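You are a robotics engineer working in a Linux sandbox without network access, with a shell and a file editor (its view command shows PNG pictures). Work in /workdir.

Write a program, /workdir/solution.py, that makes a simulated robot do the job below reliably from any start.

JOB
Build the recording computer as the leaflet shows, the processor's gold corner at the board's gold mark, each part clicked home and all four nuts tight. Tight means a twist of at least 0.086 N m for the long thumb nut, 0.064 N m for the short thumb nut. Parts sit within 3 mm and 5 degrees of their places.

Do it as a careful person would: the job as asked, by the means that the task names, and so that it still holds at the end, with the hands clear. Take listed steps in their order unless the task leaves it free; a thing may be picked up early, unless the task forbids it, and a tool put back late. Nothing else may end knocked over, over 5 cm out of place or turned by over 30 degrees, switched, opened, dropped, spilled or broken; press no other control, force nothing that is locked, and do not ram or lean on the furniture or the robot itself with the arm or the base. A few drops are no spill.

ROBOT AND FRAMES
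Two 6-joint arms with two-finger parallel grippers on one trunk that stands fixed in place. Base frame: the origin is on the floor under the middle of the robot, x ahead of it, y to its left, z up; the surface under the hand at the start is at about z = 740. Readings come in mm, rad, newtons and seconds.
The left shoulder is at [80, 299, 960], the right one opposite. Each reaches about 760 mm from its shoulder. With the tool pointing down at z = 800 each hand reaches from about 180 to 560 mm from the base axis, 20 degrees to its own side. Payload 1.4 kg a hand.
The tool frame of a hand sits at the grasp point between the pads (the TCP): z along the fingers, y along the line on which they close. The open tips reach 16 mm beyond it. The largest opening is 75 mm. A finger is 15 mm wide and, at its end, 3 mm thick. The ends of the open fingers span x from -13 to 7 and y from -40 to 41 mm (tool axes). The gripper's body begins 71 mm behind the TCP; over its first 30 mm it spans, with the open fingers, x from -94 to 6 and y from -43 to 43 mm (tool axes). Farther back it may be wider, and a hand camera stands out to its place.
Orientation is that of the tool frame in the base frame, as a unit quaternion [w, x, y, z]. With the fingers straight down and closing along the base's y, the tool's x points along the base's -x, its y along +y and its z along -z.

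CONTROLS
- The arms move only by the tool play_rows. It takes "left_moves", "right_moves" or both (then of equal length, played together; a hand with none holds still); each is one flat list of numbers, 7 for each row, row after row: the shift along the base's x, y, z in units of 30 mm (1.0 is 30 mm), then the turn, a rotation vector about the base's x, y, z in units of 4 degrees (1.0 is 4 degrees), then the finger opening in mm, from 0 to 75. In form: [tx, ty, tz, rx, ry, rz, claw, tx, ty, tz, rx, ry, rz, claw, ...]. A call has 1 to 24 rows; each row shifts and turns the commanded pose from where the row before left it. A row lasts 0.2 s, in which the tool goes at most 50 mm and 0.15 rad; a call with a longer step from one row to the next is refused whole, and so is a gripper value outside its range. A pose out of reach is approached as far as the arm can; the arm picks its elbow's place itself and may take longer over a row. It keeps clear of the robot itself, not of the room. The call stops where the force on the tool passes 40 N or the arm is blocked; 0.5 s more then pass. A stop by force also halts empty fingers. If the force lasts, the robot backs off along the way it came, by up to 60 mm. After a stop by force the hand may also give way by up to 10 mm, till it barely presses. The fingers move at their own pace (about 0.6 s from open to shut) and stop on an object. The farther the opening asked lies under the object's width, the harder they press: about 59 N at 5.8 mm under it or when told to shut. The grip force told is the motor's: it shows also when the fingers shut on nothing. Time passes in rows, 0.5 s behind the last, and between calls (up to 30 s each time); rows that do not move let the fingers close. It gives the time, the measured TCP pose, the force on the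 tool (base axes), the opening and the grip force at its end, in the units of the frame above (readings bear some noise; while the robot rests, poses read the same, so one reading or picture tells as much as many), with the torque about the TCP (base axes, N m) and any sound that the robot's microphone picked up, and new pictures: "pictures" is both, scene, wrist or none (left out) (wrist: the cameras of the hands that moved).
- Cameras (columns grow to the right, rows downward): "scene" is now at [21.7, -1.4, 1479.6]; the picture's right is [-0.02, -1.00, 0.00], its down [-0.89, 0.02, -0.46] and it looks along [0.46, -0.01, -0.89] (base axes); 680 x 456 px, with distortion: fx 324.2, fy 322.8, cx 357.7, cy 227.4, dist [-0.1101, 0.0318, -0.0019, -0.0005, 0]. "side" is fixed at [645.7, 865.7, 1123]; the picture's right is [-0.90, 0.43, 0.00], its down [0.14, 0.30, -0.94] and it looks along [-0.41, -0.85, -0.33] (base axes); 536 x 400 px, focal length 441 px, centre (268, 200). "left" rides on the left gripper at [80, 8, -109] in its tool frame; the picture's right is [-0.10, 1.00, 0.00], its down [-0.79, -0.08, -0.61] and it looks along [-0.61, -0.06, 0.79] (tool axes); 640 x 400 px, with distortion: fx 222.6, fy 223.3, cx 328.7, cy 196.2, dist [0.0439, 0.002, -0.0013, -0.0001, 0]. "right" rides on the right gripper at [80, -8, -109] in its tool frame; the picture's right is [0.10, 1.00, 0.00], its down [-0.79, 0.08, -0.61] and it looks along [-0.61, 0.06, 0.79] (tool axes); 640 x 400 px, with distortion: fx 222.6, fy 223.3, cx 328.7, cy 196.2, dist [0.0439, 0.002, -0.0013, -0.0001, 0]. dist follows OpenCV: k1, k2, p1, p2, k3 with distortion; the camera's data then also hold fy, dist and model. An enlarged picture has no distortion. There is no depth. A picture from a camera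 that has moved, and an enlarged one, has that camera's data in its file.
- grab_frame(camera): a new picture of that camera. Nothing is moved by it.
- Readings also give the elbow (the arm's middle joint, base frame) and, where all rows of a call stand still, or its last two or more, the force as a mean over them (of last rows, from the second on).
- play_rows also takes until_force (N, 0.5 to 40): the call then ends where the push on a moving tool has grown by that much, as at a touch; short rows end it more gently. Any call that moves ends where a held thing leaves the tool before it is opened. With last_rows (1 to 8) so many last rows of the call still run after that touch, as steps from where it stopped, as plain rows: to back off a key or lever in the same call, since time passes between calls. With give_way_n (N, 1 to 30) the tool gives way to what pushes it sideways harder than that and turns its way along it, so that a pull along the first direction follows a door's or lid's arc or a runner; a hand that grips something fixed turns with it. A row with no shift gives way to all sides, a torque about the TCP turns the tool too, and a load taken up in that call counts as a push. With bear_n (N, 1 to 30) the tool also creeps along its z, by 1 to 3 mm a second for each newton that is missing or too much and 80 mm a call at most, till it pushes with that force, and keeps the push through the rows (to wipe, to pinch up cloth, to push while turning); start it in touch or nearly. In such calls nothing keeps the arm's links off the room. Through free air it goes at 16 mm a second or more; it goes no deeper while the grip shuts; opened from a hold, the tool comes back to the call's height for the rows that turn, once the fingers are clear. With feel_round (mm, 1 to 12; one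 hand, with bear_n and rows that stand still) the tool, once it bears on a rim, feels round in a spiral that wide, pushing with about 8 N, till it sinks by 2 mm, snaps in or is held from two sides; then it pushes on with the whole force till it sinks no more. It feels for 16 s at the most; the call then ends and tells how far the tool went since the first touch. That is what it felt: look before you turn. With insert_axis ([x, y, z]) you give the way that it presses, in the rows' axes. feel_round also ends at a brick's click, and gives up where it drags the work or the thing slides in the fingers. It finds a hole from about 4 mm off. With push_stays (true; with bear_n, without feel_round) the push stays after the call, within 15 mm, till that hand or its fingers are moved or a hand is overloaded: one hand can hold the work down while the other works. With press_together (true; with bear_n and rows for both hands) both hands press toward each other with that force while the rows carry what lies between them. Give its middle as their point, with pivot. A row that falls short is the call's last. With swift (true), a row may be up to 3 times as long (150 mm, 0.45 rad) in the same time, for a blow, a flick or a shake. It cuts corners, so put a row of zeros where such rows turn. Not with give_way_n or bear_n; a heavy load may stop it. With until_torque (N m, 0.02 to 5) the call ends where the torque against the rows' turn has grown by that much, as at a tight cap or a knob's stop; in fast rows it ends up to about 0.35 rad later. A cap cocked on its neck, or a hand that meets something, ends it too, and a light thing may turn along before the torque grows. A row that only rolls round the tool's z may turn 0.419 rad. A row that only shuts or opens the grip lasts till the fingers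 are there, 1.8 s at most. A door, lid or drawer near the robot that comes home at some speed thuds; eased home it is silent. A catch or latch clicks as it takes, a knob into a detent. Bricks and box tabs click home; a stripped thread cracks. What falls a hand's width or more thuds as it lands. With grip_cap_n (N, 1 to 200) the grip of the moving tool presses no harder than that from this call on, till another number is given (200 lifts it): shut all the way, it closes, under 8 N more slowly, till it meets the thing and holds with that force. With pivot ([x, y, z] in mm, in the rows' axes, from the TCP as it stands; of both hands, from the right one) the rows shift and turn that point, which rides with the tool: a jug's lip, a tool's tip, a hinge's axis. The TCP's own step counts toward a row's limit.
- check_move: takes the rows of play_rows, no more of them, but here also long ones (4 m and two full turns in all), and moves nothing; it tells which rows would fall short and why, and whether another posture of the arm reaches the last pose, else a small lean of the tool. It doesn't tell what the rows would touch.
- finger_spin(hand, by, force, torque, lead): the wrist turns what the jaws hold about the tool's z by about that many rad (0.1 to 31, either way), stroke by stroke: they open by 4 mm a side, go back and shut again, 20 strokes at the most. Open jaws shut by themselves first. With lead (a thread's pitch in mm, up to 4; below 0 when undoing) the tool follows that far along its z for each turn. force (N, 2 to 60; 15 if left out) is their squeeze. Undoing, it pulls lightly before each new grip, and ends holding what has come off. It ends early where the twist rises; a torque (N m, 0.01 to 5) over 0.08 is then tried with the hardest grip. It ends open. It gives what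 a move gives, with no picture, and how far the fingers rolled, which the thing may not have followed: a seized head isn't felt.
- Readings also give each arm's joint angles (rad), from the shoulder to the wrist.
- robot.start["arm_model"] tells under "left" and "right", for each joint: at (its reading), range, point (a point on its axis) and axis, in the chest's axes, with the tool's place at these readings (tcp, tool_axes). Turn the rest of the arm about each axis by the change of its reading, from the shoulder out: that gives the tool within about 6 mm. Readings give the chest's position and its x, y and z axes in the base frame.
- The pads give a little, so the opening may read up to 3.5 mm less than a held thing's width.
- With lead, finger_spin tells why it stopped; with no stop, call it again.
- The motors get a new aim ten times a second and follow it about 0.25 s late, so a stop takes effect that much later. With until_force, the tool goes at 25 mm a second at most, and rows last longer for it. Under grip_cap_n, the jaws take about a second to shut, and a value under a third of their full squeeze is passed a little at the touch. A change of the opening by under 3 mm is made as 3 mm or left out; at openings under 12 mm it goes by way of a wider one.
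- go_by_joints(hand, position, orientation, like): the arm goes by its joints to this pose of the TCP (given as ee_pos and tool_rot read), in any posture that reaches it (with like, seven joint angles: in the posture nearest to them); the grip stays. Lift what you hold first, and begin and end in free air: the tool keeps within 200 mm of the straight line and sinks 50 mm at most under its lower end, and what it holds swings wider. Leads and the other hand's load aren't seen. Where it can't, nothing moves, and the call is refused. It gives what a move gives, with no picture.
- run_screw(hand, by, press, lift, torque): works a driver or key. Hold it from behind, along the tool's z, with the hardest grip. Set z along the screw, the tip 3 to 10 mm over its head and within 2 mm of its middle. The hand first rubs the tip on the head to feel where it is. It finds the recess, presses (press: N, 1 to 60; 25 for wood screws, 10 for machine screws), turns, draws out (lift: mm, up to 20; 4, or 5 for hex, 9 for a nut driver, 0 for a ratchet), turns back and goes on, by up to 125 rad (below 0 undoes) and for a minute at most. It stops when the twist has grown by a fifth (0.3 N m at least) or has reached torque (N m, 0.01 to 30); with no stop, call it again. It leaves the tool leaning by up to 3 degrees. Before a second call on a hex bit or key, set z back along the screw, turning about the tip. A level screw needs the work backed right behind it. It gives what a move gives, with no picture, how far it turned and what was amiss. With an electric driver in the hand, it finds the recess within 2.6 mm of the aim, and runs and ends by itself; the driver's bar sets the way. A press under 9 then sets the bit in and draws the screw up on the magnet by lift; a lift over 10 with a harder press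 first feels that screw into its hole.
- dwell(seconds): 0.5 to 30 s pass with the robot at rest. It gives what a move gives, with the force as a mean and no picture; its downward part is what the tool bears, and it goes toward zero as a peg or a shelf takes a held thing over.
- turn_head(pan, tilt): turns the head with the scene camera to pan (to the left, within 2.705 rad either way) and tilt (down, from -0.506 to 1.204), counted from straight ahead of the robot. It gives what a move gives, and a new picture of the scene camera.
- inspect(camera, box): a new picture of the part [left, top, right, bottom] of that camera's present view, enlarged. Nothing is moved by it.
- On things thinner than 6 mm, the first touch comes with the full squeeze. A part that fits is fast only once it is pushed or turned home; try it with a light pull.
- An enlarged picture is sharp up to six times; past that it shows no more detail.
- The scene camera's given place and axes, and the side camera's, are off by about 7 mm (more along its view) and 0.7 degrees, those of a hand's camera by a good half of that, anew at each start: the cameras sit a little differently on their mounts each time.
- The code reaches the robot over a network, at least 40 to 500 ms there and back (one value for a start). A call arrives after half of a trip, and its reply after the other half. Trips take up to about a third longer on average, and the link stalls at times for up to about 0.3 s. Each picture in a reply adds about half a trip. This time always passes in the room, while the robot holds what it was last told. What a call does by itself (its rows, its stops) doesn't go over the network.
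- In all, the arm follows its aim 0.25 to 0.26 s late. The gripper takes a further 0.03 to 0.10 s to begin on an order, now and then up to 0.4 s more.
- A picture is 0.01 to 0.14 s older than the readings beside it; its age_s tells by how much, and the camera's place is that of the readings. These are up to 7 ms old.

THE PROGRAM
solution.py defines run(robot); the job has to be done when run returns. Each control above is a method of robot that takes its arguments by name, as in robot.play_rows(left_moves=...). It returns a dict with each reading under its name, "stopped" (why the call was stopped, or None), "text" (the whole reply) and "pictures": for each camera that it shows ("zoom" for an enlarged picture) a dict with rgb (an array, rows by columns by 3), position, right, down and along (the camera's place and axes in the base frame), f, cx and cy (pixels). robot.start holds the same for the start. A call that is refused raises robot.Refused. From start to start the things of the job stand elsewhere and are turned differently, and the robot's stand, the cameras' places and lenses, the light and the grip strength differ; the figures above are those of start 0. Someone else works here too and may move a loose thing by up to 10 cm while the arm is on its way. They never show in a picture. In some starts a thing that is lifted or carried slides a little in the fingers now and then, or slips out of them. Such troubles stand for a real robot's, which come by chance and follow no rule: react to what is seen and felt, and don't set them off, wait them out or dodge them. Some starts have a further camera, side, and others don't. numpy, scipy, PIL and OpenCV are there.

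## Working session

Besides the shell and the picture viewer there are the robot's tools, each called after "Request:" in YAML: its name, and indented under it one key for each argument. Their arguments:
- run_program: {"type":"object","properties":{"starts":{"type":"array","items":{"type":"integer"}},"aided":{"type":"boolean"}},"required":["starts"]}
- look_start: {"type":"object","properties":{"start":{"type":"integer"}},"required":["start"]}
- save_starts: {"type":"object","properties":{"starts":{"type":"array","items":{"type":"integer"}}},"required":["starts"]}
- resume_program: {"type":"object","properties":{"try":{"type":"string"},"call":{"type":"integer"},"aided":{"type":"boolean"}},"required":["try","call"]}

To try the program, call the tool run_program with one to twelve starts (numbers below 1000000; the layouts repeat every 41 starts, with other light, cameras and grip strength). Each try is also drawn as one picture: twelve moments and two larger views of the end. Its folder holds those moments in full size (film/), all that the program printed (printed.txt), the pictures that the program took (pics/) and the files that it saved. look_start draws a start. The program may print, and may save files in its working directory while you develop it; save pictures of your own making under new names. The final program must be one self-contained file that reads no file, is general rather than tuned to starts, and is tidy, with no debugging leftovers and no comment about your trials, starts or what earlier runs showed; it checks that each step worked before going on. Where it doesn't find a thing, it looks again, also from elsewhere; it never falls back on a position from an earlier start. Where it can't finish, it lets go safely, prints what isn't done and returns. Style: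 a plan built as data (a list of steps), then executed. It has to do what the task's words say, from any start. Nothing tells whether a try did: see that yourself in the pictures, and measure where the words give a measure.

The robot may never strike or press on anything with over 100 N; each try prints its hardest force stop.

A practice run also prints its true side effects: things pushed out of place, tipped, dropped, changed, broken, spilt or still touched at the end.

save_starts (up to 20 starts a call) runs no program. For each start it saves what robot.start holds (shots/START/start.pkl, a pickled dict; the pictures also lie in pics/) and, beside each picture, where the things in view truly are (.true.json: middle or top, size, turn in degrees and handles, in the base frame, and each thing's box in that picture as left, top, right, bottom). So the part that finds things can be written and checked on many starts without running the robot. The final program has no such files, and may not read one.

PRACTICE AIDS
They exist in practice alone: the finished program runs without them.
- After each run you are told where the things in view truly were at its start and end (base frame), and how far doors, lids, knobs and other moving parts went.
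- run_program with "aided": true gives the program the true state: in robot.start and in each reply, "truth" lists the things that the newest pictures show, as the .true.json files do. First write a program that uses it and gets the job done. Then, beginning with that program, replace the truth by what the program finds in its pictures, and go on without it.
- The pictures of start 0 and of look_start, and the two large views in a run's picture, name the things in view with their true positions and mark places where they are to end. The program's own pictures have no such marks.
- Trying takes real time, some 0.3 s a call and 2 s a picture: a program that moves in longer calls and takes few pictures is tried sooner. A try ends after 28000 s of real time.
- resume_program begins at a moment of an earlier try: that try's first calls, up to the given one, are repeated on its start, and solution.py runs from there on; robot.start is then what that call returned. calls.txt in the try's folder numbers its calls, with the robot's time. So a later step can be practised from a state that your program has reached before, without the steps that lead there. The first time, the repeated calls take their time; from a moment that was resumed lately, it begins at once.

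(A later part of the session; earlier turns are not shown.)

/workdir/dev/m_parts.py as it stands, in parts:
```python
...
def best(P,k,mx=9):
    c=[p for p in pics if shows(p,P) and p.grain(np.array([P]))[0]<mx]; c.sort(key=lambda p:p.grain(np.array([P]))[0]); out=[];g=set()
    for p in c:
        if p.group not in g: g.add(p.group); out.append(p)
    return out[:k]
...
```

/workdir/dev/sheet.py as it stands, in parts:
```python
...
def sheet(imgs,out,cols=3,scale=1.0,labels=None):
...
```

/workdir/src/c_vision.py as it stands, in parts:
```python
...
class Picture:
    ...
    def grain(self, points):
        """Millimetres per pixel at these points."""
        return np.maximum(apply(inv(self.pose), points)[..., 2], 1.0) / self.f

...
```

```bash
cd /workdir; cat src/a_geometry.py; cat src/c_vision.py
```

```text
import itertools

import cv2
import numpy as np
from scipy.spatial import ConvexHull
from scipy.spatial.transform import Rotation

TABLE = 740.0
HANDS = {"left": -1, "right": 1}
X, Y, Z = np.eye(3)
PI = np.pi
rad = np.radians
norm = np.linalg.norm


class Trouble(Exception):
    """A move or a step did not work as planned."""


# ---------------------------------------------------------------- poses (4 x 4, mm)

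def shift(x=0.0, y=0.0, z=0.0):
    T = np.eye(4)
    T[:3, 3] = x, y, z
    return T


def turn(vector):
    T = np.eye(4)
    T[:3, :3] = cv2.Rodrigues(np.array(vector, float))[0]
    return T


def turn_of(T):
    return Rotation.from_matrix(T[:3, :3]).as_rotvec()


def at(T, point):
    """The pose T, moved to a point."""
    T = T.copy()
    T[:3, 3] = point
    return T


def axes(x, y, z, point=(0, 0, 0)):
    T = shift(*point)
    T[:3, :3] = np.array([x, y, z], float).T
    return T


def inv(T):
    return axes(*T[:3, :3], -T[:3, 3] @ T[:3, :3])


def apply(T, points):
    return np.asarray(points, float) @ T[:3, :3].T + T[:3, 3]


def nudged(T, step):
    """T turned about its own origin by step[:3] and shifted by step[3:], in the outer axes."""
    return at(turn(step[:3]) @ T, T[:3, 3] + step[3:])


def step_to(A, B):
    return np.r_[turn_of(B @ inv(A)), B[:3, 3] - A[:3, 3]]


def apart(A, B):
    """Distance in mm and angle in degrees between two poses."""
    step = step_to(A, B)
    return norm(step[3:]), np.degrees(norm(step[:3]))


def unit(v):
    return v / np.maximum(norm(v, axis=-1, keepdims=True), 1e-9)


def yaw_of(T):
    return np.arctan2(T[1, 0], T[0, 0])


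def flat(x, y, yaw, z=TABLE):
    return shift(x, y, z) @ turn(Z * yaw)


def swing(a, b):
    """The least turn that takes direction a to direction b."""
    return turn(unit(np.cross(a, b)) * np.arccos(np.clip(unit(a) @ unit(b), -1, 1)))


# ---------------------------------------------------------------- shapes

class Shape:
    """Convex solids for sight and clearance, edges for fitting, and coloured spots for telling things apart."""

    def __init__(self, spacing=2.5):
        self.spacing = spacing
        self.solids = []
        self.rollers = []
        self.wire = np.zeros((0, 3))
        self.edges = np.zeros((0, 7))
        self.spots = {}

    def _along(self, a, b):
        count = max(1, int(round(norm(b - a) / self.spacing)))
        return a + np.outer((np.arange(count) + 0.5) / count, b - a)

    def line(self, a, b, weight=1.0):
        a, b = np.array(a, float), np.array(b, float)
        if weight:
            rows = [np.r_[p, unit(b - a), weight] for p in self._along(a, b)]
            self.edges = np.vstack([self.edges, rows])
        return self

    def loop(self, corners, weight=1.0):
        for a, b in zip(corners, np.roll(corners, 1, axis=0)):
            self.line(a, b, weight)
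        return self

    def rect(self, xs, ys, z, weight=1.0):
        return self.loop([(xs[i], ys[j], z) for i, j in ((0, 0), (1, 0), (1, 1), (0, 1))], weight)

    def ring(self, x, y, z, radius, weight=1.0, frame=np.eye(4)):
        count = max(12, int(2 * PI * radius / self.spacing))
        a = np.arange(count) * 2 * PI / count
        points = np.c_[x + radius * np.cos(a), y + radius * np.sin(a), np.full(count, z)]
        tangents = np.c_[-np.sin(a), np.cos(a), 0 * a] @ frame[:3, :3].T
        if weight:
            self.edges = np.vstack([self.edges, np.c_[apply(frame, points), tangents, np.full(count, weight)]])
        return self

    def solid(self, corners):
        corners = np.array(corners, float)
        hull = ConvexHull(corners)
        middle = corners.mean(0)
        self.solids.append((np.unique(hull.equations.round(5), axis=0), middle, norm(corners - middle, axis=1).max()))
        wire = [corners[hull.vertices]]
        for face, others, plane in zip(hull.simplices, hull.neighbors, hull.equations):
            for k, other in enumerate(others):
                a, b = np.delete(face, k)
                if tuple(plane) < tuple(hull.equations[other]) and plane[:3] @ hull.equations[other][:3] < 0.99:
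                    wire.append(self._along(corners[a], corners[b]))
        self.wire = np.vstack([self.wire] + wire)
        return self

    def box(self, xs, ys, zs, top=1.0, sides=1.0, foot=1.0):
        """A box; top, sides and foot weigh its edges in a fit."""
        self.solid(list(itertools.product(xs, ys, zs)))
        self.rect(xs, ys, zs[1], top).rect(xs, ys, zs[0], foot)
        for x, y in itertools.product(xs, ys):
            self.line((x, y, zs[0]), (x, y, zs[1]), sides)
        return self

    def rod(self, x, y, radius, zs, top=1.0, sides=1.0, foot=1.0):
        a = np.arange(8) * PI / 4
        self.solid([(x + radius * np.cos(t), y + radius * np.sin(t), z) for t in a for z in zs])
        self.ring(x, y, zs[1], radius, top).ring(x, y, zs[0], radius, foot)
        if sides:
            self.rollers.append((self._along(np.array([x, y, zs[0]]), np.array([x, y, zs[1]])), radius, sides))
        return self

    def paint(self, colour, xs, ys, zs, count=5):
        grid = [np.linspace(*span, count) if np.ndim(span) else [span] for span in (xs, ys, zs)]
        return self.dots(colour, list(itertools.product(*grid)))

    def dots(self, colour, points):
        self.spots[colour] = np.vstack([self.spots.get(colour, np.zeros((0, 3))), points])
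        return self

    def outline(self, eye):
        """Edge points, their directions and weights as seen from an eye, with the flanks of rods."""
        rows = [self.edges]
        for axis, radius, weight in self.rollers:
            aside = unit(np.cross(Z, eye - axis[0])) * radius
            rows += [np.c_[axis + s * aside, np.tile(np.r_[Z, weight], (len(axis), 1))] for s in (1, -1)]
        return np.vstack(rows)

    def hides(self, eye, points, margin=-0.1):
        """Which points lie behind or in the shape, grown by a margin, as seen from an eye."""
        hidden = np.zeros(len(points), bool)
        length = norm(points - eye, axis=1)
        ways = (points - eye) / np.maximum(length, 1e-6)[:, None]
        for planes, middle, size in self.solids:
            depth = np.clip(ways @ (middle - eye), 0, length)
            near = np.flatnonzero(~hidden & (norm(eye + ways * depth[:, None] - middle, axis=1) < size + 2 * abs(margin)))
            if len(near):
                rate = ways[near] @ planes[:, :3].T
                rate[abs(rate) < 1e-9] = 1e-9
                meet = (margin - planes[:, :3] @ eye - planes[:, 3]) / rate
                enter = np.where(rate < 0, meet, 0).max(1)
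                leave = np.where(rate > 0, meet, np.inf).min(1)
                hidden[near] = (enter < leave) & (enter < length[near] - 0.2)
        return hidden

    def distance(self, points, enough):
        """The least distance from points to the shape, exact only below `enough`."""
        least = enough
        for planes, middle, size in self.solids:
            near = points[((points - middle) ** 2).sum(1) < (size + max(least, 0)) ** 2]
            if len(near):
                least = min(least, (near @ planes[:, :3].T + planes[:, 3]).max(1).min())
        return least

    def ball(self):
        if not hasattr(self, "_ball"):
            middle = (self.wire.max(0) + self.wire.min(0)) / 2
            self._ball = middle, norm(self.wire - middle, axis=1).max()
        return self._ball


def hidden(bodies, eye, points, margin=-0.1):
    """Which points are hidden by any of the bodies, given as (shape, pose)."""
    result = np.zeros(len(points), bool)
    for shape, T in bodies:
        back = inv(T)
        result |= shape.hides(apply(back, eye), apply(back, points), margin)
    return result


def clearance(movers, bodies, enough=12.0):
    """The least gap between two lists of bodies, exact only below `enough`."""
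    least = enough
    for (a, A), (b, B) in itertools.product(movers, bodies):
        (middle_a, size_a), (middle_b, size_b) = a.ball(), b.ball()
        if norm(apply(A, middle_a) - apply(B, middle_b)) < size_a + size_b + least:
            T = inv(B) @ A
            least = b.distance(apply(T, a.wire), least)
            least = a.distance(apply(inv(T), b.wire), least)
    return least
from a_geometry import *


# ---------------------------------------------------------------- pictures

class Picture:
    """An undistorted picture and the pose of the camera that took it."""

    def __init__(self, shot, pose=None):
        self.rgb = shot["rgb"]
        self.f = shot["f"]
        self.centre = np.array([shot["cx"], shot["cy"]])
        self.told = axes(unit(np.array(shot["right"])), unit(np.array(shot["down"])), unit(np.array(shot["along"])),
                         shot["position"])
        self.told = at(turn(turn_of(self.told)), shot["position"])
        self.pose = self.told if pose is None else pose
        self.size = np.array(self.rgb.shape[1::-1])
        self.screens = []
        self.cache = {}

    @property
    def eye(self):
        return self.pose[:3, 3]

    def project(self, points):
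        p = apply(inv(self.pose), points)
        return self.f * p[..., :2] / np.maximum(p[..., 2:], 1.0) + self.centre

    def rays(self, pixels):
        p = (np.asarray(pixels, float) - self.centre) / self.f
        return np.concatenate([p, np.ones_like(p[..., :1])], -1) @ self.pose[:3, :3].T

    def on_level(self, pixels, z):
        way = self.rays(pixels)
        return self.eye + way * (z - self.eye[2]) / way[..., 2:]

    def inside(self, pixels, border=3):
        return ((pixels > border) & (pixels < self.size - 1 - border)).all(-1)

    def grain(self, points):
        """Millimetres per pixel at these points."""
        return np.maximum(apply(inv(self.pose), points)[..., 2], 1.0) / self.f

    def slopes(self, points):
        """How the pixels of points move as the points move: n x 2 x 3."""
        p = apply(inv(self.pose), points)
        R = self.pose[:3, :3].T
        return (R[None, :2] - (p[:, :2] / p[:, 2:])[:, :, None] * R[None, 2:]) * (self.f / p[:, 2])[:, None, None]

    def smooth(self, sigma=0.7):
        if sigma not in self.cache:
            self.cache[sigma] = cv2.GaussianBlur(self.rgb.astype(np.float32), (0, 0), sigma)
        return self.cache[sigma]

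    def plan_view(self, grid, size, image=None):
        """The picture laid on a plane; grid takes (column, row, 0) to the world. Also gives where it is valid."""
        K = np.array([[self.f, 0, self.centre[0]], [0, self.f, self.centre[1]], [0, 0, 1]])
        H = K @ (inv(self.pose) @ grid)[:3, [0, 1, 3]]
        laid = cv2.warpPerspective(self.rgb if image is None else image, H, size, borderMode=cv2.BORDER_REPLICATE,
                                   flags=cv2.INTER_LINEAR | cv2.WARP_INVERSE_MAP)
        full = np.pad(np.ones(self.size[::-1] - 4, np.uint8), 2)
        valid = cv2.warpPerspective(full, H, size, flags=cv2.INTER_NEAREST | cv2.WARP_INVERSE_MAP)
        ahead = H[2, 0] * np.arange(size[0]) + H[2, 1] * np.arange(size[1])[:, None] + H[2, 2] > 1
        return laid, valid & ahead


def sample(image, pixels):
    shape = pixels.shape[:-1]
    pixels = pixels.reshape(-1, 2).astype(np.float32)
    count = len(pixels)
    pixels = np.pad(pixels, ((0, 256 - count % 256), (0, 0))).reshape(-1, 256, 2)
    values = cv2.remap(image, pixels, None, cv2.INTER_LINEAR, borderMode=cv2.BORDER_REPLICATE)
    return values.reshape((-1,) + image.shape[2:])[:count].reshape(shape + image.shape[2:])


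def rigid_slopes(points, pivot):
    """How points move with a small turn about a pivot and a small shift: n x 3 x 6."""
    arms = points - pivot
    return np.concatenate([np.stack([np.cross(a, arms) for a in (X, Y, Z)], -1),
                           np.broadcast_to(np.eye(3), (len(points), 3, 3))], -1)


def spread(degrees, mm):
    """Information matrix of a pose that is known this well in each axis."""
    return np.diag(np.r_[rad(np.ones(3) * degrees), np.ones(3) * mm] ** -2.0)


# ---------------------------------------------------------------- texture charts, by which a camera finds its pose

def texture(rgb, sigma):
    grey = np.log(rgb.astype(np.float32).mean(2) + 12)
    fine = cv2.GaussianBlur(grey, (0, 0), sigma) - cv2.GaussianBlur(grey, (0, 0), 3.5 * sigma)
    return fine / np.sqrt(cv2.GaussianBlur(fine * fine, (0, 0), 6 * sigma) + 1e-5)


class Chart:
    """The texture of a flat surface, laid out from pictures of known pose."""

    def __init__(self, pictures, frame, xs, ys, z, cell, patch):
        self.frame = frame
        self.cell = cell
        self.half = int(patch / cell / 2)
        self.grid = shift(xs[0], ys[0], z) @ np.diag([cell, cell, 1, 1])
        self.size = int((xs[1] - xs[0]) / cell), int((ys[1] - ys[0]) / cell)
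        total = np.zeros(self.size[::-1] + (4,), np.float32)
        for picture in pictures:
            laid, valid = picture.plan_view(frame @ self.grid, self.size)
            weight = cv2.distanceTransform(np.pad(valid, 1), cv2.DIST_L2, 3)[1:-1, 1:-1, None] ** 2
            total += np.dstack([laid, valid]) * weight
        self.rgb = total[..., :3] / (total[..., 3:] + 1e-6)
        self.valid = (total[..., 3] > 0).astype(np.uint8)
        self.texture = texture(self.rgb, 1.2)

    def points(self, cells):
        cells = np.asarray(cells, float)
        return apply(self.frame @ self.grid, np.concatenate([cells, 0 * cells[..., :1]], -1))

    def cells(self, points):
        return apply(np.linalg.inv(self.frame @ self.grid), points)[..., :2]

    def patches(self, picture, bodies, most):
        """Middles of patches of the chart that the picture should show freely and sharply."""
        h = self.half
        cells = np.mgrid[h:self.size[0] - h:h, h:self.size[1] - h:h].reshape(2, -1).T
        cells = cells[cv2.blur(self.valid.astype(np.float32), (2 * h + 1, 2 * h + 1))[cells[:, 1], cells[:, 0]] > 0.9]
        middles = self.points(cells)
        sight = middles - picture.eye
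        coarse = picture.grain(middles) * norm(sight, axis=1) / np.maximum(-sight[:, 2], 1)
        cells = cells[picture.inside(picture.project(middles)) & (coarse < 4.0 * self.cell)]
        probes = self.points(cells[:, None] + 0.8 * h * np.array(list(itertools.product((-1, 0, 1), repeat=2))))
        free = picture.inside(picture.project(probes), 0).all(1)
        cells, probes = cells[free], probes[free]
        covered = hidden(bodies + picture.screens, picture.eye, probes.reshape(-1, 3) + 0.3 * Z).reshape(-1, 9)
        cells = cells[covered.sum(1) <= 1]
        return cells[np.random.default_rng(0).permutation(len(cells))[:most]]

    def matches(self, picture, cells, reach):
        """For each patch that is found: its point, its pixel and the weights of its two directions."""
        h, r = self.half, int(reach / self.cell) + 2
        if not len(cells):
            return []
        low = cells.min(0) - h - r - 8
        size = tuple(int(v) for v in cells.max(0) + h + r + 9 - low)
        finest = np.percentile(picture.grain(self.points(cells)), 30)
        source = picture.smooth(round(max(0.3, 0.4 * self.cell / finest), 1))
        seen = texture(picture.plan_view(self.frame @ self.grid @ shift(*low), size, source)[0], 1.2)
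        found = []
        for cell in cells:
            (x, y), (u, v) = cell, cell - low
            score = cv2.matchTemplate(seen[v - h - r:v + h + r + 1, u - h - r:u + h + r + 1],
                                      self.texture[y - h:y + h + 1, x - h:x + h + 1], cv2.TM_CCOEFF_NORMED)
            _, best, _, (i, j) = cv2.minMaxLoc(score)
            if best < 0.5 or min(i, j) == 0 or max(i, j) == 2 * r:
                continue
            s = score[j - 1:j + 2, i - 1:i + 2]
            twist = (s[0, 2] + s[2, 0] - s[0, 0] - s[2, 2]) / 4
            bend = np.array([[2 * best - s[1, 0] - s[1, 2], twist], [twist, 2 * best - s[0, 1] - s[2, 1]]])
            firm, ways = np.linalg.eigh(bend)
            firm = np.maximum(firm, 1e-3)
            offset = ways @ (ways.T @ [s[1, 2] - s[1, 0], s[2, 1] - s[0, 1]] / 2 / firm)
            place = self.points(cell + [i - r, j - r] + np.clip(offset, -1, 1))
            weights = (ways * np.sqrt(firm / (1.05 - best))).T @ self.frame[:2, :2].T / self.cell
            found.append((self.points(cell), picture.project(place), 3.0 * weights))
        return found


def locate(picture, charts, bodies, reach, degrees, mm):
    """Corrects the picture's pose by the charts. Gives the number of agreeing patches and the pose's covariance."""
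    guess, prior = picture.pose, spread(degrees, mm)
    agreeing, information = 0, prior
    while True:
        found = [m for chart in charts for m in chart.matches(picture, chart.patches(picture, bodies, 160), reach)]
        if len(found) < 6:
            picture.pose = guess
            return 0, np.linalg.inv(prior)
        points, pixels, weights = (np.array(column) for column in zip(*found))

        def misfit():
            seen = picture.on_level(pixels, points[:, 2:])
            way = (seen - picture.eye) / (seen - picture.eye)[:, 2:]
            J = rigid_slopes(seen, picture.eye)
            return np.einsum("nij,nj->ni", weights, (points - seen)[:, :2]), weights @ (J - way[:, :, None] * J[:, 2:])[:, :2]

        if reach > 4:
            miss, J = misfit()
            picks = np.random.default_rng(0).integers(len(points), size=(400, 4))
            A, b = J[picks].reshape(-1, 8, 6), miss[picks].reshape(-1, 8, 1)
            steps = np.linalg.solve(A.transpose(0, 2, 1) @ A + prior, A.transpose(0, 2, 1) @ b)[..., 0]
            votes = np.exp(-((miss - np.einsum("nij,kj->kni", J, steps)) ** 2).sum(2) / 30).sum(1)
            picture.pose = nudged(picture.pose, steps[votes.argmax()])
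        for scale in (5, 3, 2, 1.5, 1.5, 1.5):
            miss, J = misfit()
            trust = 1 / (1 + (miss ** 2).sum(1) / scale ** 2) ** 2
            information = np.einsum("n,nij,nik->jk", trust, J, J) + prior
            pull = np.einsum("n,nij,ni->j", trust, J, miss) + prior @ step_to(picture.pose, guess)
            picture.pose = nudged(picture.pose, np.linalg.solve(information, pull))
        agreeing = int((trust > 0.25).sum())
        if reach <= 3:
            return agreeing, np.linalg.inv(information)
        reach = 3 if reach <= 12 else 8


# ---------------------------------------------------------------- fitting shapes to the edges in pictures

def contrast(change, level):
    """Strength of a change of colour; a change of hue counts more than one of light."""
    change = change / (level + 20)
    light = change.mean(-1, keepdims=True)
    return np.sqrt(light[..., 0] ** 2 + 4 * ((change - light) ** 2).sum(-1))


def visible_edges(picture, shape, pose, bodies):
    """Indices into the shape's outline, points, directions and weights of the edges that the picture should show."""
    rows = shape.outline(apply(inv(pose), picture.eye))
    points, tangents = apply(pose, rows[:, :3]), rows[:, 3:6] @ pose[:3, :3].T
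    keep = np.flatnonzero(picture.inside(picture.project(points))
                          & (abs((tangents * unit(points - picture.eye)).sum(1)) < 0.95))
    keep = keep[~hidden([(shape, pose)], picture.eye, points[keep])]
    keep = keep[~hidden(bodies, picture.eye, points[keep])]
    keep = keep[~hidden(picture.screens, picture.eye, points[keep], 0.5)]
    return keep, points[keep], tangents[keep], rows[keep, 6]


def edge_offsets(picture, points, tangents, reach):
    """For each edge point: the way across it, how far off (mm) the likeliest edge in the picture lies, how clear it is."""
    grain = picture.grain(points)
    slopes = picture.slopes(points)
    along = unit(np.einsum("nij,nj->ni", slopes, tangents))
    across = along[:, ::-1] * [-1, 1]
    span = np.clip(reach / grain, 2.0, 40.0)
    steps = np.linspace(-1, 1, 25 if span.max() < 10 else 61)
    gap = (span * (steps[1] - steps[0]))[:, None]
    pixels = picture.project(points)[:, None] + across[:, None] * (span[:, None] * steps)[..., None]
    image = picture.smooth()
    before, after = (sum(sample(image, pixels + (0.7 * s * across + t * along)[:, None]) for t in (-2, 0, 2)) / 3
                     for s in (-1, 1))
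    strength = contrast(after - before, (before + after).mean(1, keepdims=True) / 2)
    left, middle, right = strength[:, :-2], strength[:, 1:-1], strength[:, 2:]
    clear = middle ** 2 / (middle ** 2 + 0.07 ** 2) * ((middle >= left) & (middle >= right))
    best = (clear * middle ** 0.3 * np.exp(-1.2 * steps[1:-1] ** 2)).argmax(1)[:, None]
    left, middle, right, clear = (np.take_along_axis(a, best, 1) for a in (left, middle, right, clear))
    fine = np.clip((right - left) / (2 * np.maximum(2 * middle - left - right, 1e-6)), -1, 1)
    offsets = (span[:, None] * steps[best + 1] + fine * gap)[:, 0]
    return np.einsum("ni,nij->nj", across, slopes) * grain[:, None], offsets * grain, clear[:, 0]


def fit(shape, pose, pictures, bodies, prior, reaches=(3, 1.5, 0.8), guess=None):
    """Moves a shape onto its edges. Gives the pose, the share of its edges that were found, and the information."""
    guess = pose if guess is None else guess
    share, information = 0.0, prior
    for reach in reaches:
        seen = [(p, *visible_edges(p, shape, pose, bodies)[1:]) for p in pictures]
        seen = [(p, apply(inv(pose), points), tangents, weights) for p, points, tangents, weights in seen if len(points) > 3]
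        if not seen:
            return pose, 0.0, prior
        for _ in range(3):
            columns = []
            for picture, local, tangents, weights in seen:
                points = apply(pose, local)
                ways, offsets, clear = edge_offsets(picture, points, tangents, reach)
                J = np.einsum("ni,nij->nj", ways, rigid_slopes(points, pose[:3, 3]))
                columns.append((J, offsets, clear, weights, picture.grain(points) + 0.15))
            J, offsets, clear, weights, grain = (np.concatenate(c) for c in zip(*columns))
            step = np.zeros(6)
            for scale in (0.8, 0.5, 0.3, 0.3):
                scale = np.maximum(scale * reach, 0.7 * grain)
                trust = weights * clear / (1 + ((offsets - J @ step) / scale) ** 2) ** 2 / (grain + 0.3 * scale) ** 2
                information = J.T @ (J * trust[:, None]) + prior
                step = np.linalg.solve(information, J.T @ (trust * offsets) + prior @ step_to(pose, guess))
            pose = nudged(pose, step)
            share = (weights * clear * np.exp(-((offsets - J @ step) / (1.3 * grain)) ** 2)).sum() / weights.sum()
    return pose, share, information
```

```bash
cd /workdir; cat dev/base.py; cat dev/meas.py; cat dev/m_parts.py; cat dev/m_arm.py; cat dev/sheet.py
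```

```text
import numpy as np, cv2, pickle
from scipy.spatial.transform import Rotation as Rot
def rot(v): return Rot.from_rotvec(np.asarray(v,float)).as_matrix()
def Rx(a): return rot([a,0,0])
def Ry(a): return rot([0,a,0])
def Rz(a): return rot([0,0,a])
def pose(R=None,p=(0,0,0)):
    T=np.eye(4)
    if R is not None: T[:3,:3]=R
    T[:3,3]=p; return T
def inv(T): return pose(T[:3,:3].T,-T[:3,:3].T@T[:3,3])
def app(T,P): return np.asarray(P,float)@T[:3,:3].T+T[:3,3]
def rotvec(R): return Rot.from_matrix(R[:3,:3]).as_rotvec()
SIDE={'left':-1,'right':1}
LO=np.array([-2.583,-1.535,0.035,-1.535,0.035,-2.059]); HI=np.array([3.019,2.059,3.054,1.535,3.106,2.059])
L1,L2,BEND,L3=264.,252.24,0.2402,74.
WT=np.array([44.,0,166.3])
def fk(h,q):
    s=SIDE[h]; a=q[1]; b=a+q[2]-BEND; ph=q[1]+q[2]+q[3]
    r=20+L1*np.sin(a)+L2*np.sin(b)+L3*np.sin(ph); z=960+L1*np.cos(a)+L2*np.cos(b)+L3*np.cos(ph)
    R=Rz(s*q[0])@Ry(ph)@Rx(s*(q[4]-np.pi/2))@Rz(s*q[5])
    return pose(R,np.array([60+r*np.cos(s*q[0]),-300*s+r*np.sin(s*q[0]),z])+R@WT)
def ik(h,T):
    s=SIDE[h]; R=T[:3,:3]; W=T[:3,3]-R@WT-[60,-300*s,960]
    yaw=np.arctan2(W[1],W[0]); M=Rz(-yaw)@R
    a=-np.arcsin(np.clip(M[1,2],-1,1)); ph=np.arctan2(M[0,2],M[2,2])%(2*np.pi); b=np.arctan2(M[1,0],M[1,1])
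    r=np.hypot(W[0],W[1])-20-L3*np.sin(ph); z=W[2]-L3*np.cos(ph); d=np.hypot(r,z)
    c=(d*d-L1*L1-L2*L2)/(2*L1*L2)
    if abs(c)>1: return None
    e=np.arccos(c); q1=np.arctan2(r,z)-np.arctan2(L2*np.sin(e),L1+L2*c); q2=e+BEND
    q=np.array([s*yaw,q1,q2,ph-q1-q2,s*a+np.pi/2,s*b])
    return q if np.all(q>LO) and np.all(q<HI) else None
def down(yaw,p,tilt=0): return pose(Rz(yaw)@Ry(np.pi-tilt),p)
def campose(p): return pose(np.array([p['right'],p['down'],p['along']]).T,p['position'])
def project(p,P,T=None):
    T=campose(p) if T is None else T
    X=app(inv(T),np.atleast_2d(P)); x=X[:,:2]/X[:,2:]
    d=p.get('dist')
    if d is not None:
        r2=(x**2).sum(1,keepdims=True); xy=x[:,:1]*x[:,1:]
        x=x*(1+d[0]*r2+d[1]*r2*r2)+np.hstack([2*d[2]*xy+d[3]*(r2+2*x[:,:1]**2),d[2]*(r2+2*x[:,1:]**2)+2*d[3]*xy])
    return x*[p['f'],p.get('fy',p['f'])]+[p['cx'],p['cy']]
class Bot:
    def __init__(s,robot):
        s.r=robot; s.last=dict(robot.start); s.cmd={h:s.tcp(h) for h in SIDE}; s.claw={h:s.last[h+'_grip_width'] for h in SIDE}
        s.cam=dict(robot.start['pictures']); s.log=[]
        s.mount={h:inv(s.tcp(h))@campose(s.cam[h]) for h in SIDE if h in s.cam}
    def tcp(s,h):
        w,x,y,z=s.last[h+'_tool_rot']; return pose(Rot.from_quat([x,y,z,w]).as_matrix(),s.last[h+'_ee_pos'])
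    def q(s,h): return np.delete(s.last[h+'_joint angles'],2)
    def play(s,h,Ts,claw=None,**kw):
        if claw is not None: s.claw[h]=claw
        for i in range(0,len(Ts),24):
            rows=[]
            for T in Ts[i:i+24]:
                C=s.cmd[h]; rows+=list((T[:3,3]-C[:3,3])/30)+list(np.degrees(rotvec(T[:3,:3]@C[:3,:3].T))/4)+[s.claw[h]]; s.cmd[h]=T
            r=s.r.play_rows(**{h+'_moves':[float(x) for x in rows]},**kw); s.last.update(r)
            if r['stopped']: s.cmd[h]=s.tcp(h); break
        return r
    def line(s,h,T,step=30,turn=0.12,claw=None,**kw):
        C=s.cmd[h]; v=rotvec(T[:3,:3]@C[:3,:3].T); d=T[:3,3]-C[:3,3]
        n=int(max(1,np.ceil(np.linalg.norm(d)/step),np.ceil(np.linalg.norm(v)/turn)))
        return s.play(h,[pose(rot(v*k/n)@C[:3,:3],C[:3,3]+d*k/n) for k in range(1,n+1)],claw,**kw)
    def snap(s,cam,P=None,zoom=None,box=None,tag=''):
        p=s.cam[cam]
        if P is not None:
            T=s.tcp(cam)@s.mount[cam] if cam in SIDE else campose(p)
            u=project(p,P,T)[0]; H,W=p['rgb'].shape[:2]; w,hh=W/zoom/2,H/zoom/2
            u=np.clip(u,[w,hh],[W-w,H-hh]); box=[int(round(x)) for x in (u[0]-w,u[1]-hh,u[0]+w,u[1]+hh)]
        if box is None: r=s.r.grab_frame(camera=cam); pic=r['pictures'][cam]; s.cam[cam]=pic
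        else: r=s.r.inspect(camera=cam,box=box); pic=r['pictures']['zoom']
        pic=dict(pic,cam=cam,tag=tag,box=box,truth=r.get('truth'))
        if cam in SIDE: pic.update(tcp=s.tcp(cam),q=s.q(cam),width=s.last[cam+'_grip_width'])
        s.log.append(pic); return pic
    def save(s,name='log.pkl'): pickle.dump(s.log,open(name,'wb'))
import sys,time,pickle; sys.path.insert(0,'/workdir/src'); sys.path.insert(0,'/workdir/dev')
from c_vision import *
from sheet import sheet
np.set_printoptions(precision=2,suppress=True,linewidth=170)
def draw(pic,bodies,scale=1,crop=None,col=(0,255,255),size=(420,300)):
    """overlay; crop: world point + mm half width"""
    A=np.array([[scale,0,(scale-1)/2],[0,scale,(scale-1)/2]],float); out=tuple(int(v) for v in pic.size*scale)
    if crop is not None:
        c=pic.project(np.array([crop[0]],float))[0]; s=size[0]/2/(crop[1]/pic.grain(np.array([crop[0]],float))[0])
        A=np.array([[s,0,size[0]/2-s*c[0]],[0,s,size[1]/2-s*c[1]]]); out=size
    im=cv2.warpAffine(pic.rgb,A,out,flags=cv2.INTER_CUBIC)
    for k,(sh,T) in enumerate(bodies):
        _,P,t,w=visible_edges(pic,sh,T,bodies[:k]+bodies[k+1:])
        for a,b in zip(pic.project(P-0.35*t),pic.project(P+0.35*t)):
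            cv2.line(im,tuple(int(v) for v in (A@np.r_[a,1])*16),tuple(int(v) for v in (A@np.r_[b,1])*16),col,1,cv2.LINE_AA,4)
    return im
def shows(pic,P): 
    P=np.array([P],float); return pic.inside(pic.project(P),20)[0] and apply(inv(pic.pose),P)[0,2]>0
def tune(make,par,pose,pics,free_pose=(),bodies=(),reaches=(3,2,1.2,0.8,0.6),fixed=(),groups=False):
    par=dict(par); names=[n for n in par if n not in fixed]
    for reach in reaches:
      for it in range(2):
        sh=make(**par); alt=[make(**dict(par,**{n:par[n]+1e-3})) for n in names]; rows=[]
        gs=sorted({p.group for p in pics}) if groups else []
        for p in pics:
            keep,P,t,w=visible_edges(p,sh,pose,list(bodies))
            if len(P)<3: continue
            eye=apply(inv(pose),p.eye); ways,off,clear=edge_offsets(p,P,t,reach); o=sh.outline(eye)
            J=[]
            for a in alt:
                oa=a.outline(eye); J.append(((apply(pose,oa[keep,:3])-P)*ways).sum(1)*1e3 if len(oa)==len(o) else 0*off)
            Jp=np.einsum('ni,nij->nj',ways,rigid_slopes(P,pose[:3,3]))[:,list(free_pose)]
            Jg=np.zeros((len(P),6*len(gs)))
            if gs: k=gs.index(p.group); Jg[:,6*k:6*k+6]=-np.einsum('ni,nij->nj',ways,rigid_slopes(P,p.eye))
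            rows.append((np.c_[np.array(J).T.reshape(len(P),-1),Jp,Jg],off,w*clear/(p.grain(P)+.1)**2))
        J,off,w=(np.concatenate(c) for c in zip(*rows)); x=np.zeros(J.shape[1])
        D=np.diag(np.r_[np.ones(len(names)+len(free_pose))*2,np.tile([1e7,1e7,1e7,100,100,100],len(gs))])
        for _ in range(5):
            tr=w/(1+((off-J@x)/(0.3*reach))**2)**2; H=J.T@(J*tr[:,None])+D; x=np.linalg.solve(H,J.T@(tr*off))
        for n,v in zip(names,x): par[n]+=v
        s=np.zeros(6); s[list(free_pose)]=x[len(names):len(names)+len(free_pose)]; pose=nudged(pose,s)
        for p in pics:
            if gs: k=len(names)+len(free_pose)+6*gs.index(p.group); p.pose=nudged(p.pose,x[k:k+6])
    sd=np.sqrt(np.diag(np.linalg.inv(H)))
    print(' '.join('%s=%.2f%s'%(n,par[n],'?' if s>0.15 else '') for n,s in zip(names,sd)),'| pose',pose[:3,3],np.degrees(turn_of(pose)))
    return par,pose
def plane(pic,F,xs,ys,s,gamma=1.0,step=10):
    """rectified view on F's xy plane, y up, with ticks"""
    size=(int((xs[1]-xs[0])*s),int((ys[1]-ys[0])*s)); grid=F@shift(xs[0],ys[1],0)@np.diag([1/s,-1/s,1,1])
    im,v=pic.plan_view(grid,size); im=(255*(im/255.)**gamma*v[...,None]).astype(np.uint8); ov=im.copy()
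    for x in range(int(np.ceil(xs[0]/step))*step,xs[1],step):
        u=int(round((x-xs[0])*s)); cv2.putText(im,str(x),(u-8,10),0,0.35,(255,255,0),1)
        for y in range(int(np.ceil(ys[0]/step))*step,ys[1],step):
            w=int(round((ys[1]-y)*s)); cv2.drawMarker(im,(u,w),(0,255,255),cv2.MARKER_CROSS,4,1); cv2.putText(im,str(y),(0,w+4),0,0.35,(255,255,0),1)
    return im
from meas import *
pics,BW=pickle.load(open('world0.pkl','rb')); SIDE=pickle.load(open('side0.pkl','rb'))
pics=[p for p in pics if not(p.run==5 and p.i>=65 and p.i<=67) and not (p.run==6 and p.i>=26)]
for p in pics:
    if p.cam=='side': p.pose=SIDE
G={(p.run,p.i):p for p in pics}
def best(P,k,mx=9):
    c=[p for p in pics if shows(p,P) and p.grain(np.array([P]))[0]<mx]; c.sort(key=lambda p:p.grain(np.array([P]))[0]); out=[];g=set()
    for p in c:
        if p.group not in g: g.add(p.group); out.append(p)
    return out[:k]
if __name__=='__main__':
    def cpu(w,lw,h,t,g): return Shape(1.5).box((-w,w),(-w,w),(0,t),sides=0).box((-lw,lw),(-lw,lw),(t,h),foot=0).line((-lw+g,-lw,h),(-lw,-lw+g,h))
    def hs(tl,tw,t0,t1,bx,by,bz,rz,ri,hr,hx):
        s=Shape(1.5).box((-tl,tl),(-tw,tw),(t0,t1),sides=0).box((-bx,bx),(-by,by),(t1,rz)).rect((-bx,bx),(-by,by),bz).rect((-bx+ri,bx-ri),(-by+ri,by-ri),rz)
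        return s.ring(hx,0,t1,hr).ring(-hx,0,t1,hr)
    def fan(w,h,r,q): return Shape(1.5).box((-w,w),(-w,w),(0,h)).ring(0,0,h,r)
    def cc(w,z0,h): return Shape(1.5).box((-w,w),(-w,w),(z0,h))
    def nut(r,z0,h,n,o): return Shape(1.).rod(0,0,r,(z0,h)).rod(0,0,n,(0,z0),top=0).ring(0,0,h,o)
    jobs=[(cpu,dict(w=20,lw=19,h=6,t=1.6,g=12),flat(437,-381,rad(-66),766),(2,3,4,5),30),
      (hs,dict(tl=60,tw=9,t0=4,t1=6,bx=28,by=28,bz=36,rz=41,ri=2.5,hr=2.7,hx=52),flat(447,-242,rad(163)),(2,3,4),70),
      (fan,dict(w=25,h=20,r=23,q=9),flat(556,-251,rad(-92)),(2,3,4),45),
      (cc,dict(w=18,z0=5,h=21),flat(613,-114,rad(-8)),(2,3,4),35),
      (nut,dict(r=10,z0=5,h=17,n=5,o=2),flat(343,-302,0),(3,4),20),
      (nut,dict(r=10,z0=34,h=46,n=5,o=2),flat(250,-271,0,750),(3,4),40)]
    ims=[]
    for make,par,T,free,w in jobs:
        P=apply(T,(0,0,w/3)); use=best(P,9,0.6)
        T=fit(make(**par),T,use,[],spread([.01,.01,2],[3,3,.01]),(3,2))[0]
        par,T=tune(make,par,T,use,free,reaches=(2,1.2,0.8,0.5))
        show=[p for p in use if p.cam=='side'][:1]+[p for p in use if p.cam!='side'][:3]
        ims+=[draw(p,[(make(**par),T)],crop=(P,w),size=(360,240)) for p in (show*2)[:4]]
    sheet(ims,'/workdir/v/s.png',4,1)
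from meas import *
import base, os
L=pickle.load(open('/workdir/runs/007_start0/log.pkl','rb')); table,pcb=pickle.load(open('charts0.pkl','rb')); BW=pcb.frame
if not os.path.exists('loc7.pkl'):
    out={}
    for i,q in enumerate(L):
        if q['tag'] in('cal','small','own'):
            p=Picture(q); n,C=locate(p,[table],[(Shape().box((-156,192),(-130,130),(0,25)),BW)],35,4,15); n,C=locate(p,[table,pcb],[(Shape().box((-156,192),(-130,130),(0,25)),BW)],8,4,15); out[i]=(n,p.pose)
    pickle.dump(out,open('loc7.pkl','wb'))
out=pickle.load(open('loc7.pkl','rb')); print([v[0] for v in out.values()])
from scipy.optimize import least_squares
def grav(h,q):
    a=q[1]; b=a+q[2]-0.24; ph=q[1]+q[2]+q[3]
    def U(q):
        a=q[1]; b=a+q[2]-0.24; T=base.fk(h,q); ph=q[1]+q[2]+q[3]
        z1=264*np.cos(a); z2=z1+252*np.cos(b); z3=z2+74*np.cos(ph)
        return 9.81e-3*(1.47*z1/2+0.98*(z1+z2)/2+0.47*(z2+z3)/2+0.4*z3+0.9*apply(T,[-42,0,-95])[2])
    return np.array([-(U(q+1e-4*e)-U(q))/1e-4 for e in np.eye(6)])
for h in HANDS:
    idx=[i for i in out if L[i]['cam']==h and out[i][0]>25]
    Q=np.array([base.ik(h,L[i]['tcp']) for i in idx]); Qr=np.array([L[i]['q'] for i in idx])
    Mt=[inv(L[i]['tcp'])@Picture(L[i]).told for i in idx]; M=nudged(Mt[0],np.mean([step_to(Mt[0],m) for m in Mt],0))
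    Q=np.array([base.ik(h,Picture(L[i]).told@inv(M)) for i in idx]); print('mount',M[:3,3],np.abs(Q-Qr).max(0)*1000)
    G=np.array([grav(h,q) for q in Q]); D=np.sign(np.vstack([Q[:1]*0,np.diff(Q,axis=0)]))
    for name,F in (('off',[1+0*Q]),('off+g',[1+0*Q,G]),('off+g+sg',[1+0*Q,G,np.tanh(G/0.05)]),('+dir',[1+0*Q,G,np.tanh(G/0.05),D]),('+lin',[1+0*Q,G,np.tanh(G/0.05),D,Q-Q.mean(0)])):
        def model(x,k): return nudged(np.eye(4),x[:6])@base.fk(h,Q[k]+sum(f[k]*x[12+6*j:18+6*j] for j,f in enumerate(F)))@nudged(M,x[6:12])
        def res(x): return np.concatenate([step_to(model(x,k),out[i][1])*[200,200,200,1,1,1] for k,i in enumerate(idx)]+[x*np.r_[[20,20,20,.05,.05,.05],[30,30,30,.1,.1,.1],[3]*6*len(F)]])
        s=least_squares(res,np.zeros(12+6*len(F)),loss='soft_l1',f_scale=0.5); r=s.fun[:6*len(idx)].reshape(-1,6)
        print(h,name,'rms deg',np.degrees(r[:,:3].std(0)/200),'mm',r[:,3:].std(0))
        if name in('off+g+sg','+lin'): print('  base',np.degrees(s.x[:3]),s.x[3:6],'mount',np.degrees(s.x[6:9]),s.x[9:12]); print(np.degrees(s.x[12:].reshape(-1,6)))
        if name=='off+g+sg':
            Bs=nudged(np.eye(4),s.x[:6]); Mm=nudged(M,s.x[6:12]); E=[]
            for k,i in enumerate(idx):
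                t=least_squares(lambda q:step_to(Bs@base.fk(h,q)@Mm,out[i][1])*[200,200,200,1,1,1],Q[k]); E.append(np.degrees(t.x-Q[k]))
            pickle.dump((Q,G,D,np.array(E),[L[i]['tag'] for i in idx]),open('arm_%s.pkl'%h,'wb'))
import sys,pickle,numpy as np,cv2
def sheet(imgs,out,cols=3,scale=1.0,labels=None):
    H=max(i.shape[0] for i in imgs); W=max(i.shape[1] for i in imgs)
    rows=(len(imgs)+cols-1)//cols; S=np.zeros((rows*H,cols*W,3),np.uint8)
    for k,i in enumerate(imgs):
        i=np.ascontiguousarray(i).copy()
        if labels: cv2.putText(i,str(labels[k]),(4,16),0,0.55,(255,255,0),2)
        S[k//cols*H:k//cols*H+i.shape[0],k%cols*W:k%cols*W+i.shape[1]]=i
    if scale!=1: S=cv2.resize(S,None,fx=scale,fy=scale,interpolation=cv2.INTER_AREA if scale<1 else cv2.INTER_CUBIC)
    cv2.imwrite(out,S[...,::-1])
if __name__=='__main__':
    L=pickle.load(open(sys.argv[1],'rb'))
    idx=eval(sys.argv[2]) if len(sys.argv)>2 else range(len(L))
    idx=list(idx)
    sheet([L[i]['rgb'] for i in idx],'/workdir/v/s.png',int(sys.argv[3]) if len(sys.argv)>3 else 3,float(sys.argv[4]) if len(sys.argv)>4 else 1,['%d %s'%(i,L[i].get('tag','')) for i in idx])
    print(len(L))
```

```bash
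cd /workdir; cat solution.py; ls shots/0 shots/0/pics; cat shots/0/pics/000_scene.true.json | head -c 3000; ls runs/007_start0
```

```text
import sys; sys.path.insert(0,'/workdir/dev')
from base import *
def run(robot):
    b=Bot(robot)
    b.line('right',down(-0.3,[200,-560,1000]),40)
    b.snap('side',[380,40,780],2.2,tag='sideboard')
    C=np.array(b.cam['side']['position']); P=np.array([330,350,900.]); d=P-C; az=np.arctan2(d[1],d[0])
    for yaw in (az+np.pi,az+np.pi/2,az+np.pi*0.75,az+0.2):
        T=down(yaw,P); print(ik('left',T))
        b.line('left',T,claw=40); b.line('left',T); b.snap('left',box=[80,0,560,300],tag='own'); b.snap('side',P+[0,0,80],2,tag='g'); b.snap('side',P+[0,0,25],4,tag='g')
    for w in (75,55,35,15,0):
        b.line('left',T,claw=w); b.line('left',T); b.snap('left',box=[200,120,440,270],tag='w%d'%w)
    b.line('left',down(0.3,[200,560,1000]),40,claw=75)
    rng=np.random.default_rng(0)
    for h,c in (('right',[370,-110,920]),('left',[370,200,920])):
        n=0
        while n<30:
            T=pose(rot([rng.normal()*0.3,rng.normal()*0.3,0]))@down(rng.uniform(-1.7,1.7)+0.5*SIDE[h],[0,0,0]); T[:3,3]=np.array(c)+rng.uniform(-1,1,3)*[120,130,25]
            q=ik(h,T)
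            if q is None or (np.minimum(q-LO,HI-q)<0.05).any() or T[2,2]>-0.85: continue
            q0=b.q(h); b.play(h,[fk(h,q0+(q-q0)*k) for k in np.linspace(0,1,int(abs(q-q0).max()/0.07)+4)[1:]]); b.snap(h,box=[80,0,560,300],tag='cal'); n+=1
            if n%5==0:
                for k in range(3):
                    b.line(h,pose(rot(rng.normal(size=3)*0.015)@T[:3,:3],T[:3,3]+rng.normal(size=3)*4)); b.snap(h,box=[80,0,560,300],tag='small')
        b.line(h,down(0.3*-SIDE[h],[200,-560*SIDE[h],1000]),40)
    b.save()
shots/0:
pics
start.pkl

shots/0/pics:
000_left.json
000_left.png
000_left.true.json
000_right.json
000_right.png
000_right.true.json
000_scene.json
000_scene.png
000_scene.true.json
000_side.json
000_side.png
000_side.true.json
{"time_s": 0.0, "things": [{"name": "open computer frame", "centre": [380.0, 40.0, 791.0], "size": [348.0, 260.0, 102.0], "yaw": -89.0, "tilt": 0, "foot_top_z": [740.0, 842.0], "box": [259, 189, 412, 286]}, {"name": "processor", "centre": [437.0, -381.0, 769.0], "size": [40.0, 40.0, 6.0], "yaw": -66.0, "tilt": 0, "foot_top_z": [766.0, 772.0], "box": [489, 200, 510, 218]}, {"name": "heat sink", "centre": [447.0, -242.0, 760.0], "size": [120.0, 56.0, 41.0], "yaw": 163.0, "tilt": 0, "foot_top_z": [740.0, 781.0], "box": [434, 191, 461, 231]}, {"name": "long thumb nut", "centre": [221.0, -200.0, 773.0], "size": [20.0, 20.0, 46.0], "yaw": 39.0, "tilt": 0, "foot_top_z": [750.0, 796.0], "box": [439, 284, 451, 297]}, {"name": "long thumb nut", "centre": [250.0, -271.0, 773.0], "size": [20.0, 20.0, 46.0], "yaw": 56.0, "tilt": 0, "foot_top_z": [750.0, 796.0], "box": [467, 270, 479, 283]}, {"name": "cooling fan", "centre": [556.0, -251.0, 750.0], "size": [50.0, 50.0, 20.0], "yaw": -92.0, "tilt": 0, "foot_top_z": [740.0, 760.0], "box": [433,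 167, 454, 186]}, {"name": "memory stick", "centre": [521.0, 365.0, 766.0], "size": [7.0, 133.0, 39.0], "yaw": -94.0, "tilt": 3, "foot_top_z": [746.0, 785.0], "box": [207, 182, 221, 211]}, {"name": "memory stick", "centre": [518.0, 331.0, 766.0], "size": [7.0, 133.0, 39.0], "yaw": -94.0, "tilt": 3, "foot_top_z": [746.0, 785.0], "box": [220, 164, 238, 212]}, {"name": "memory stick", "centre": [515.0, 299.0, 766.0], "size": [7.0, 133.0, 39.0], "yaw": -94.0, "tilt": 3, "foot_top_z": [746.0, 785.0], "box": [233, 165, 248, 213]}, {"name": "memory stick", "centre": [513.0, 267.0, 766.0], "size": [7.0, 133.0, 39.0], "yaw": -94.0, "tilt": 3, "foot_top_z": [746.0, 785.0], "box": [244, 165, 260, 213]}, {"name": "chip cooler", "centre": [613.0, -114.0, 750.0], "size": [36.0, 36.0, 21.0], "yaw": -8.0, "tilt": 0, "foot_top_z": [740.0, 761.0], "box": [385, 153, 399, 167]}, {"name": "graphics card", "centre": [330.0, 373.0, 780.0], "size": [173.0, 25.0, 63.0], "yaw": -85.0, "tilt": 1, "foot_top_z": [748.0, 811.0], "box": [156, 240, 237, 260]}, {"name": "sound card", "centre": [270.0, 387.0, 779.0], "size": [135.0, 22.0, 63.0], "yaw": -85.0, "tilt": 0, "foot_top_z": [748.0, 811.0], "box": [152, 264, 220, 284]}, {"name": "short thumb nut", "centre": [343.0, -302.0, 748.0], "size": [20.0, 20.0, 17.0], "yaw": -158.0, "tilt": 0, "foot_top_z": [740.0, 757.0], "box": [471, 240, 480, 249]}, {"name": "short thumb nut", "centre": [322.0, -401.0, 748.0], "size": [20.0, 20.0, 17.0], "yaw": -3.0, "tilt": 0, "foot_top_z": [740.0, 757.0], "box": [510, 247, 520, 256]}, {"name": "drive", "centre": [458.0, -428.0, 795.0], "size": [7.0, 70.0, 100.0], "yaw": -66.0, "tilt": 0, "foot_top_z": [745.0, 845.0], "box": [505, 174, 538, 215]}]}calls.txt
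film
film.png
log.pkl
pics
printed.txt
solution.py
```

View /workdir/start0/pics/000_scene.png

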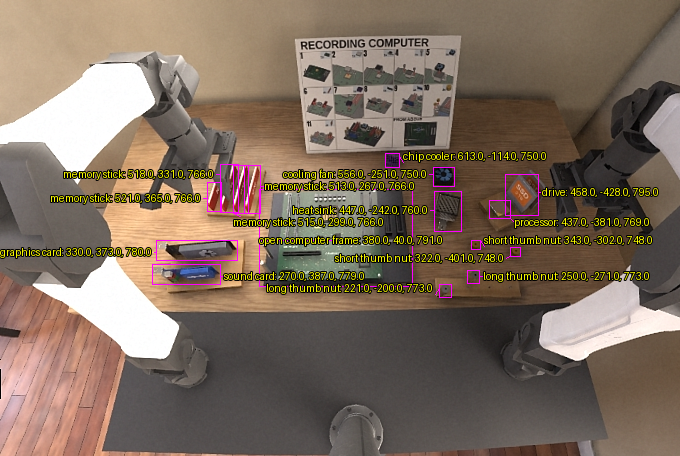

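```bash
cd /workdir/dev; cat m_world.py; cat > t1.py <<'E'
from m_parts import *
for name,P in (('ram',(517,315,770)),('gfx',(330,373,780)),('snd',(270,387,780)),('drive',(470,-435,795)),('pin',(230,-260,750))):
    print(name,[(p.run,p.i,p.cam,round(float(p.grain(np.array([P]))[0]),2)) for p in best(P,14)])
ims=[]
for name,P in (('ram',(517,315,770)),('gfx',(330,373,780))):
    ims+=[cv2.resize(p.rgb,(512,320)) for p in best(P,6)]
sheet(ims,'/workdir/v/s.png',3,1)
E
python3 t1.py
```

```text
from meas import *
T4=pickle.load(open('/workdir/dev/T004.pkl','rb')); par,B0=pickle.load(open('board_par.pkl','rb'))
L4=pickle.load(open('/workdir/runs/004_start0/log.pkl','rb')); L5=pickle.load(open('/workdir/runs/005_start0/log.pkl','rb')); L6=pickle.load(open('/workdir/runs/006_start0/log.pkl','rb'))
BW=flat(380,40,rad(-89))@shift(-18,0,0)
def world(T,ZP):
    T=inv(B0)@T; return BW@at(T,(T[:3,3]-[-21.38,10.77,14])/1.0215+[0,0,ZP])
for ZP in (26.4,):
    S=world(T4['scene'],ZP)
    table=Chart([Picture(p,S@inv(Picture(L4[3]).told)@Picture(p).told) for p in L5[1:16]],np.eye(4),(130,760),(-650,700),740,1.0,36)
    pcb=Chart([Picture(p,S) for p in L4[:12]],BW,(-122,122),(-122,122),ZP,0.5,16)
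    for i in (12,19,20,27):
        p=Picture(L4[i],world(T4[L4[i]['tag']],ZP)); T0=p.pose
        n,C=locate(p,[table],[(Shape().box((-156,192),(-130,130),(0,25)),BW)],5,4,15); s=step_to(T0,p.pose)
        print(ZP,i,n,np.degrees(s[:3]),s[3:])
print(step_to(Picture(L4[0]).told,S))
pics=[]
for run,L in ((4,L4),(5,L5),(6,L6[:-1])):
    poses={}
    for i,q in enumerate(L):
        if q['box'] is None: continue
        p=Picture(q); key=(q['cam'],tuple(np.round(p.told[:3,3],0)) if run!=5 else q['tag'])
        if q['cam']=='scene': poses[key]=S@inv(Picture(L4[3]).told)@p.told
        elif run==4: poses[key]=world(T4[q['tag']],ZP)
        elif key not in poses:
            if q['cam']=='side': p0=Picture(pickle.load(open('/workdir/shots/0/start.pkl','rb'))['pictures']['side']); poses[key]=p.told
            else:
                n,C=locate(p,[table],[],35,4,15); n,C=locate(p,[table,pcb],[(Shape().box((-156,192),(-130,130),(0,25)),BW)],5,4,15); poses[key]=p.pose; print(run,i,n,end='; ')
        p.pose=poses[key]; p.cache={}; p.run,p.i,p.cam,p.group,p.raw=run,i,q['cam'],(run,)+key,{k:v for k,v in q.items() if k!='rgb'}; pics.append(p)
pickle.dump((table,pcb),open('charts0.pkl','wb')); pickle.dump((pics,BW),open('world0.pkl','wb'))
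ram [(6, 7, 'side', 0.42), (5, 23, 'scene', 0.46), (5, 58, 'left', 0.56), (5, 62, 'left', 0.59), (5, 52, 'left', 0.63), (5, 69, 'left', 0.7), (5, 74, 'scene', 0.92), (5, 80, 'scene', 0.92), (5, 56, 'left', 1.11), (6, 23, 'right', 1.5), (6, 18, 'right', 1.8)]
gfx [(6, 8, 'side', 0.43), (5, 25, 'scene', 0.43), (5, 64, 'left', 0.49), (5, 60, 'left', 0.54), (5, 53, 'left', 0.56), (5, 70, 'left', 0.58), (5, 55, 'left', 0.64), (5, 74, 'scene', 0.82), (5, 80, 'scene', 0.82), (4, 19, 'right', 1.03), (6, 23, 'right', 1.35)]
snd [(5, 25, 'scene', 0.42), (6, 8, 'side', 0.44), (5, 53, 'left', 0.45), (5, 64, 'left', 0.48), (5, 60, 'left', 0.54), (5, 55, 'left', 0.55), (5, 70, 'left', 0.57), (6, 23, 'right', 1.29)]
drive [(6, 22, 'right', 0.25), (5, 27, 'right', 0.27), (5, 40, 'right', 0.34), (5, 16, 'scene', 0.45), (6, 6, 'side', 0.49), (5, 44, 'right', 1.05)]
pin [(5, 43, 'right', 0.23), (5, 46, 'right', 0.24), (5, 38, 'right', 0.32), (5, 18, 'scene', 0.4), (6, 2, 'side', 0.47), (5, 73, 'side', 0.95), (5, 79, 'side', 0.95), (5, 77, 'left', 1.14), (5, 81, 'left', 1.14), (5, 75, 'left', 1.14), (5, 71, 'left', 1.14), (4, 27, 'left', 1.18), (4, 20, 'left', 1.5)]
```

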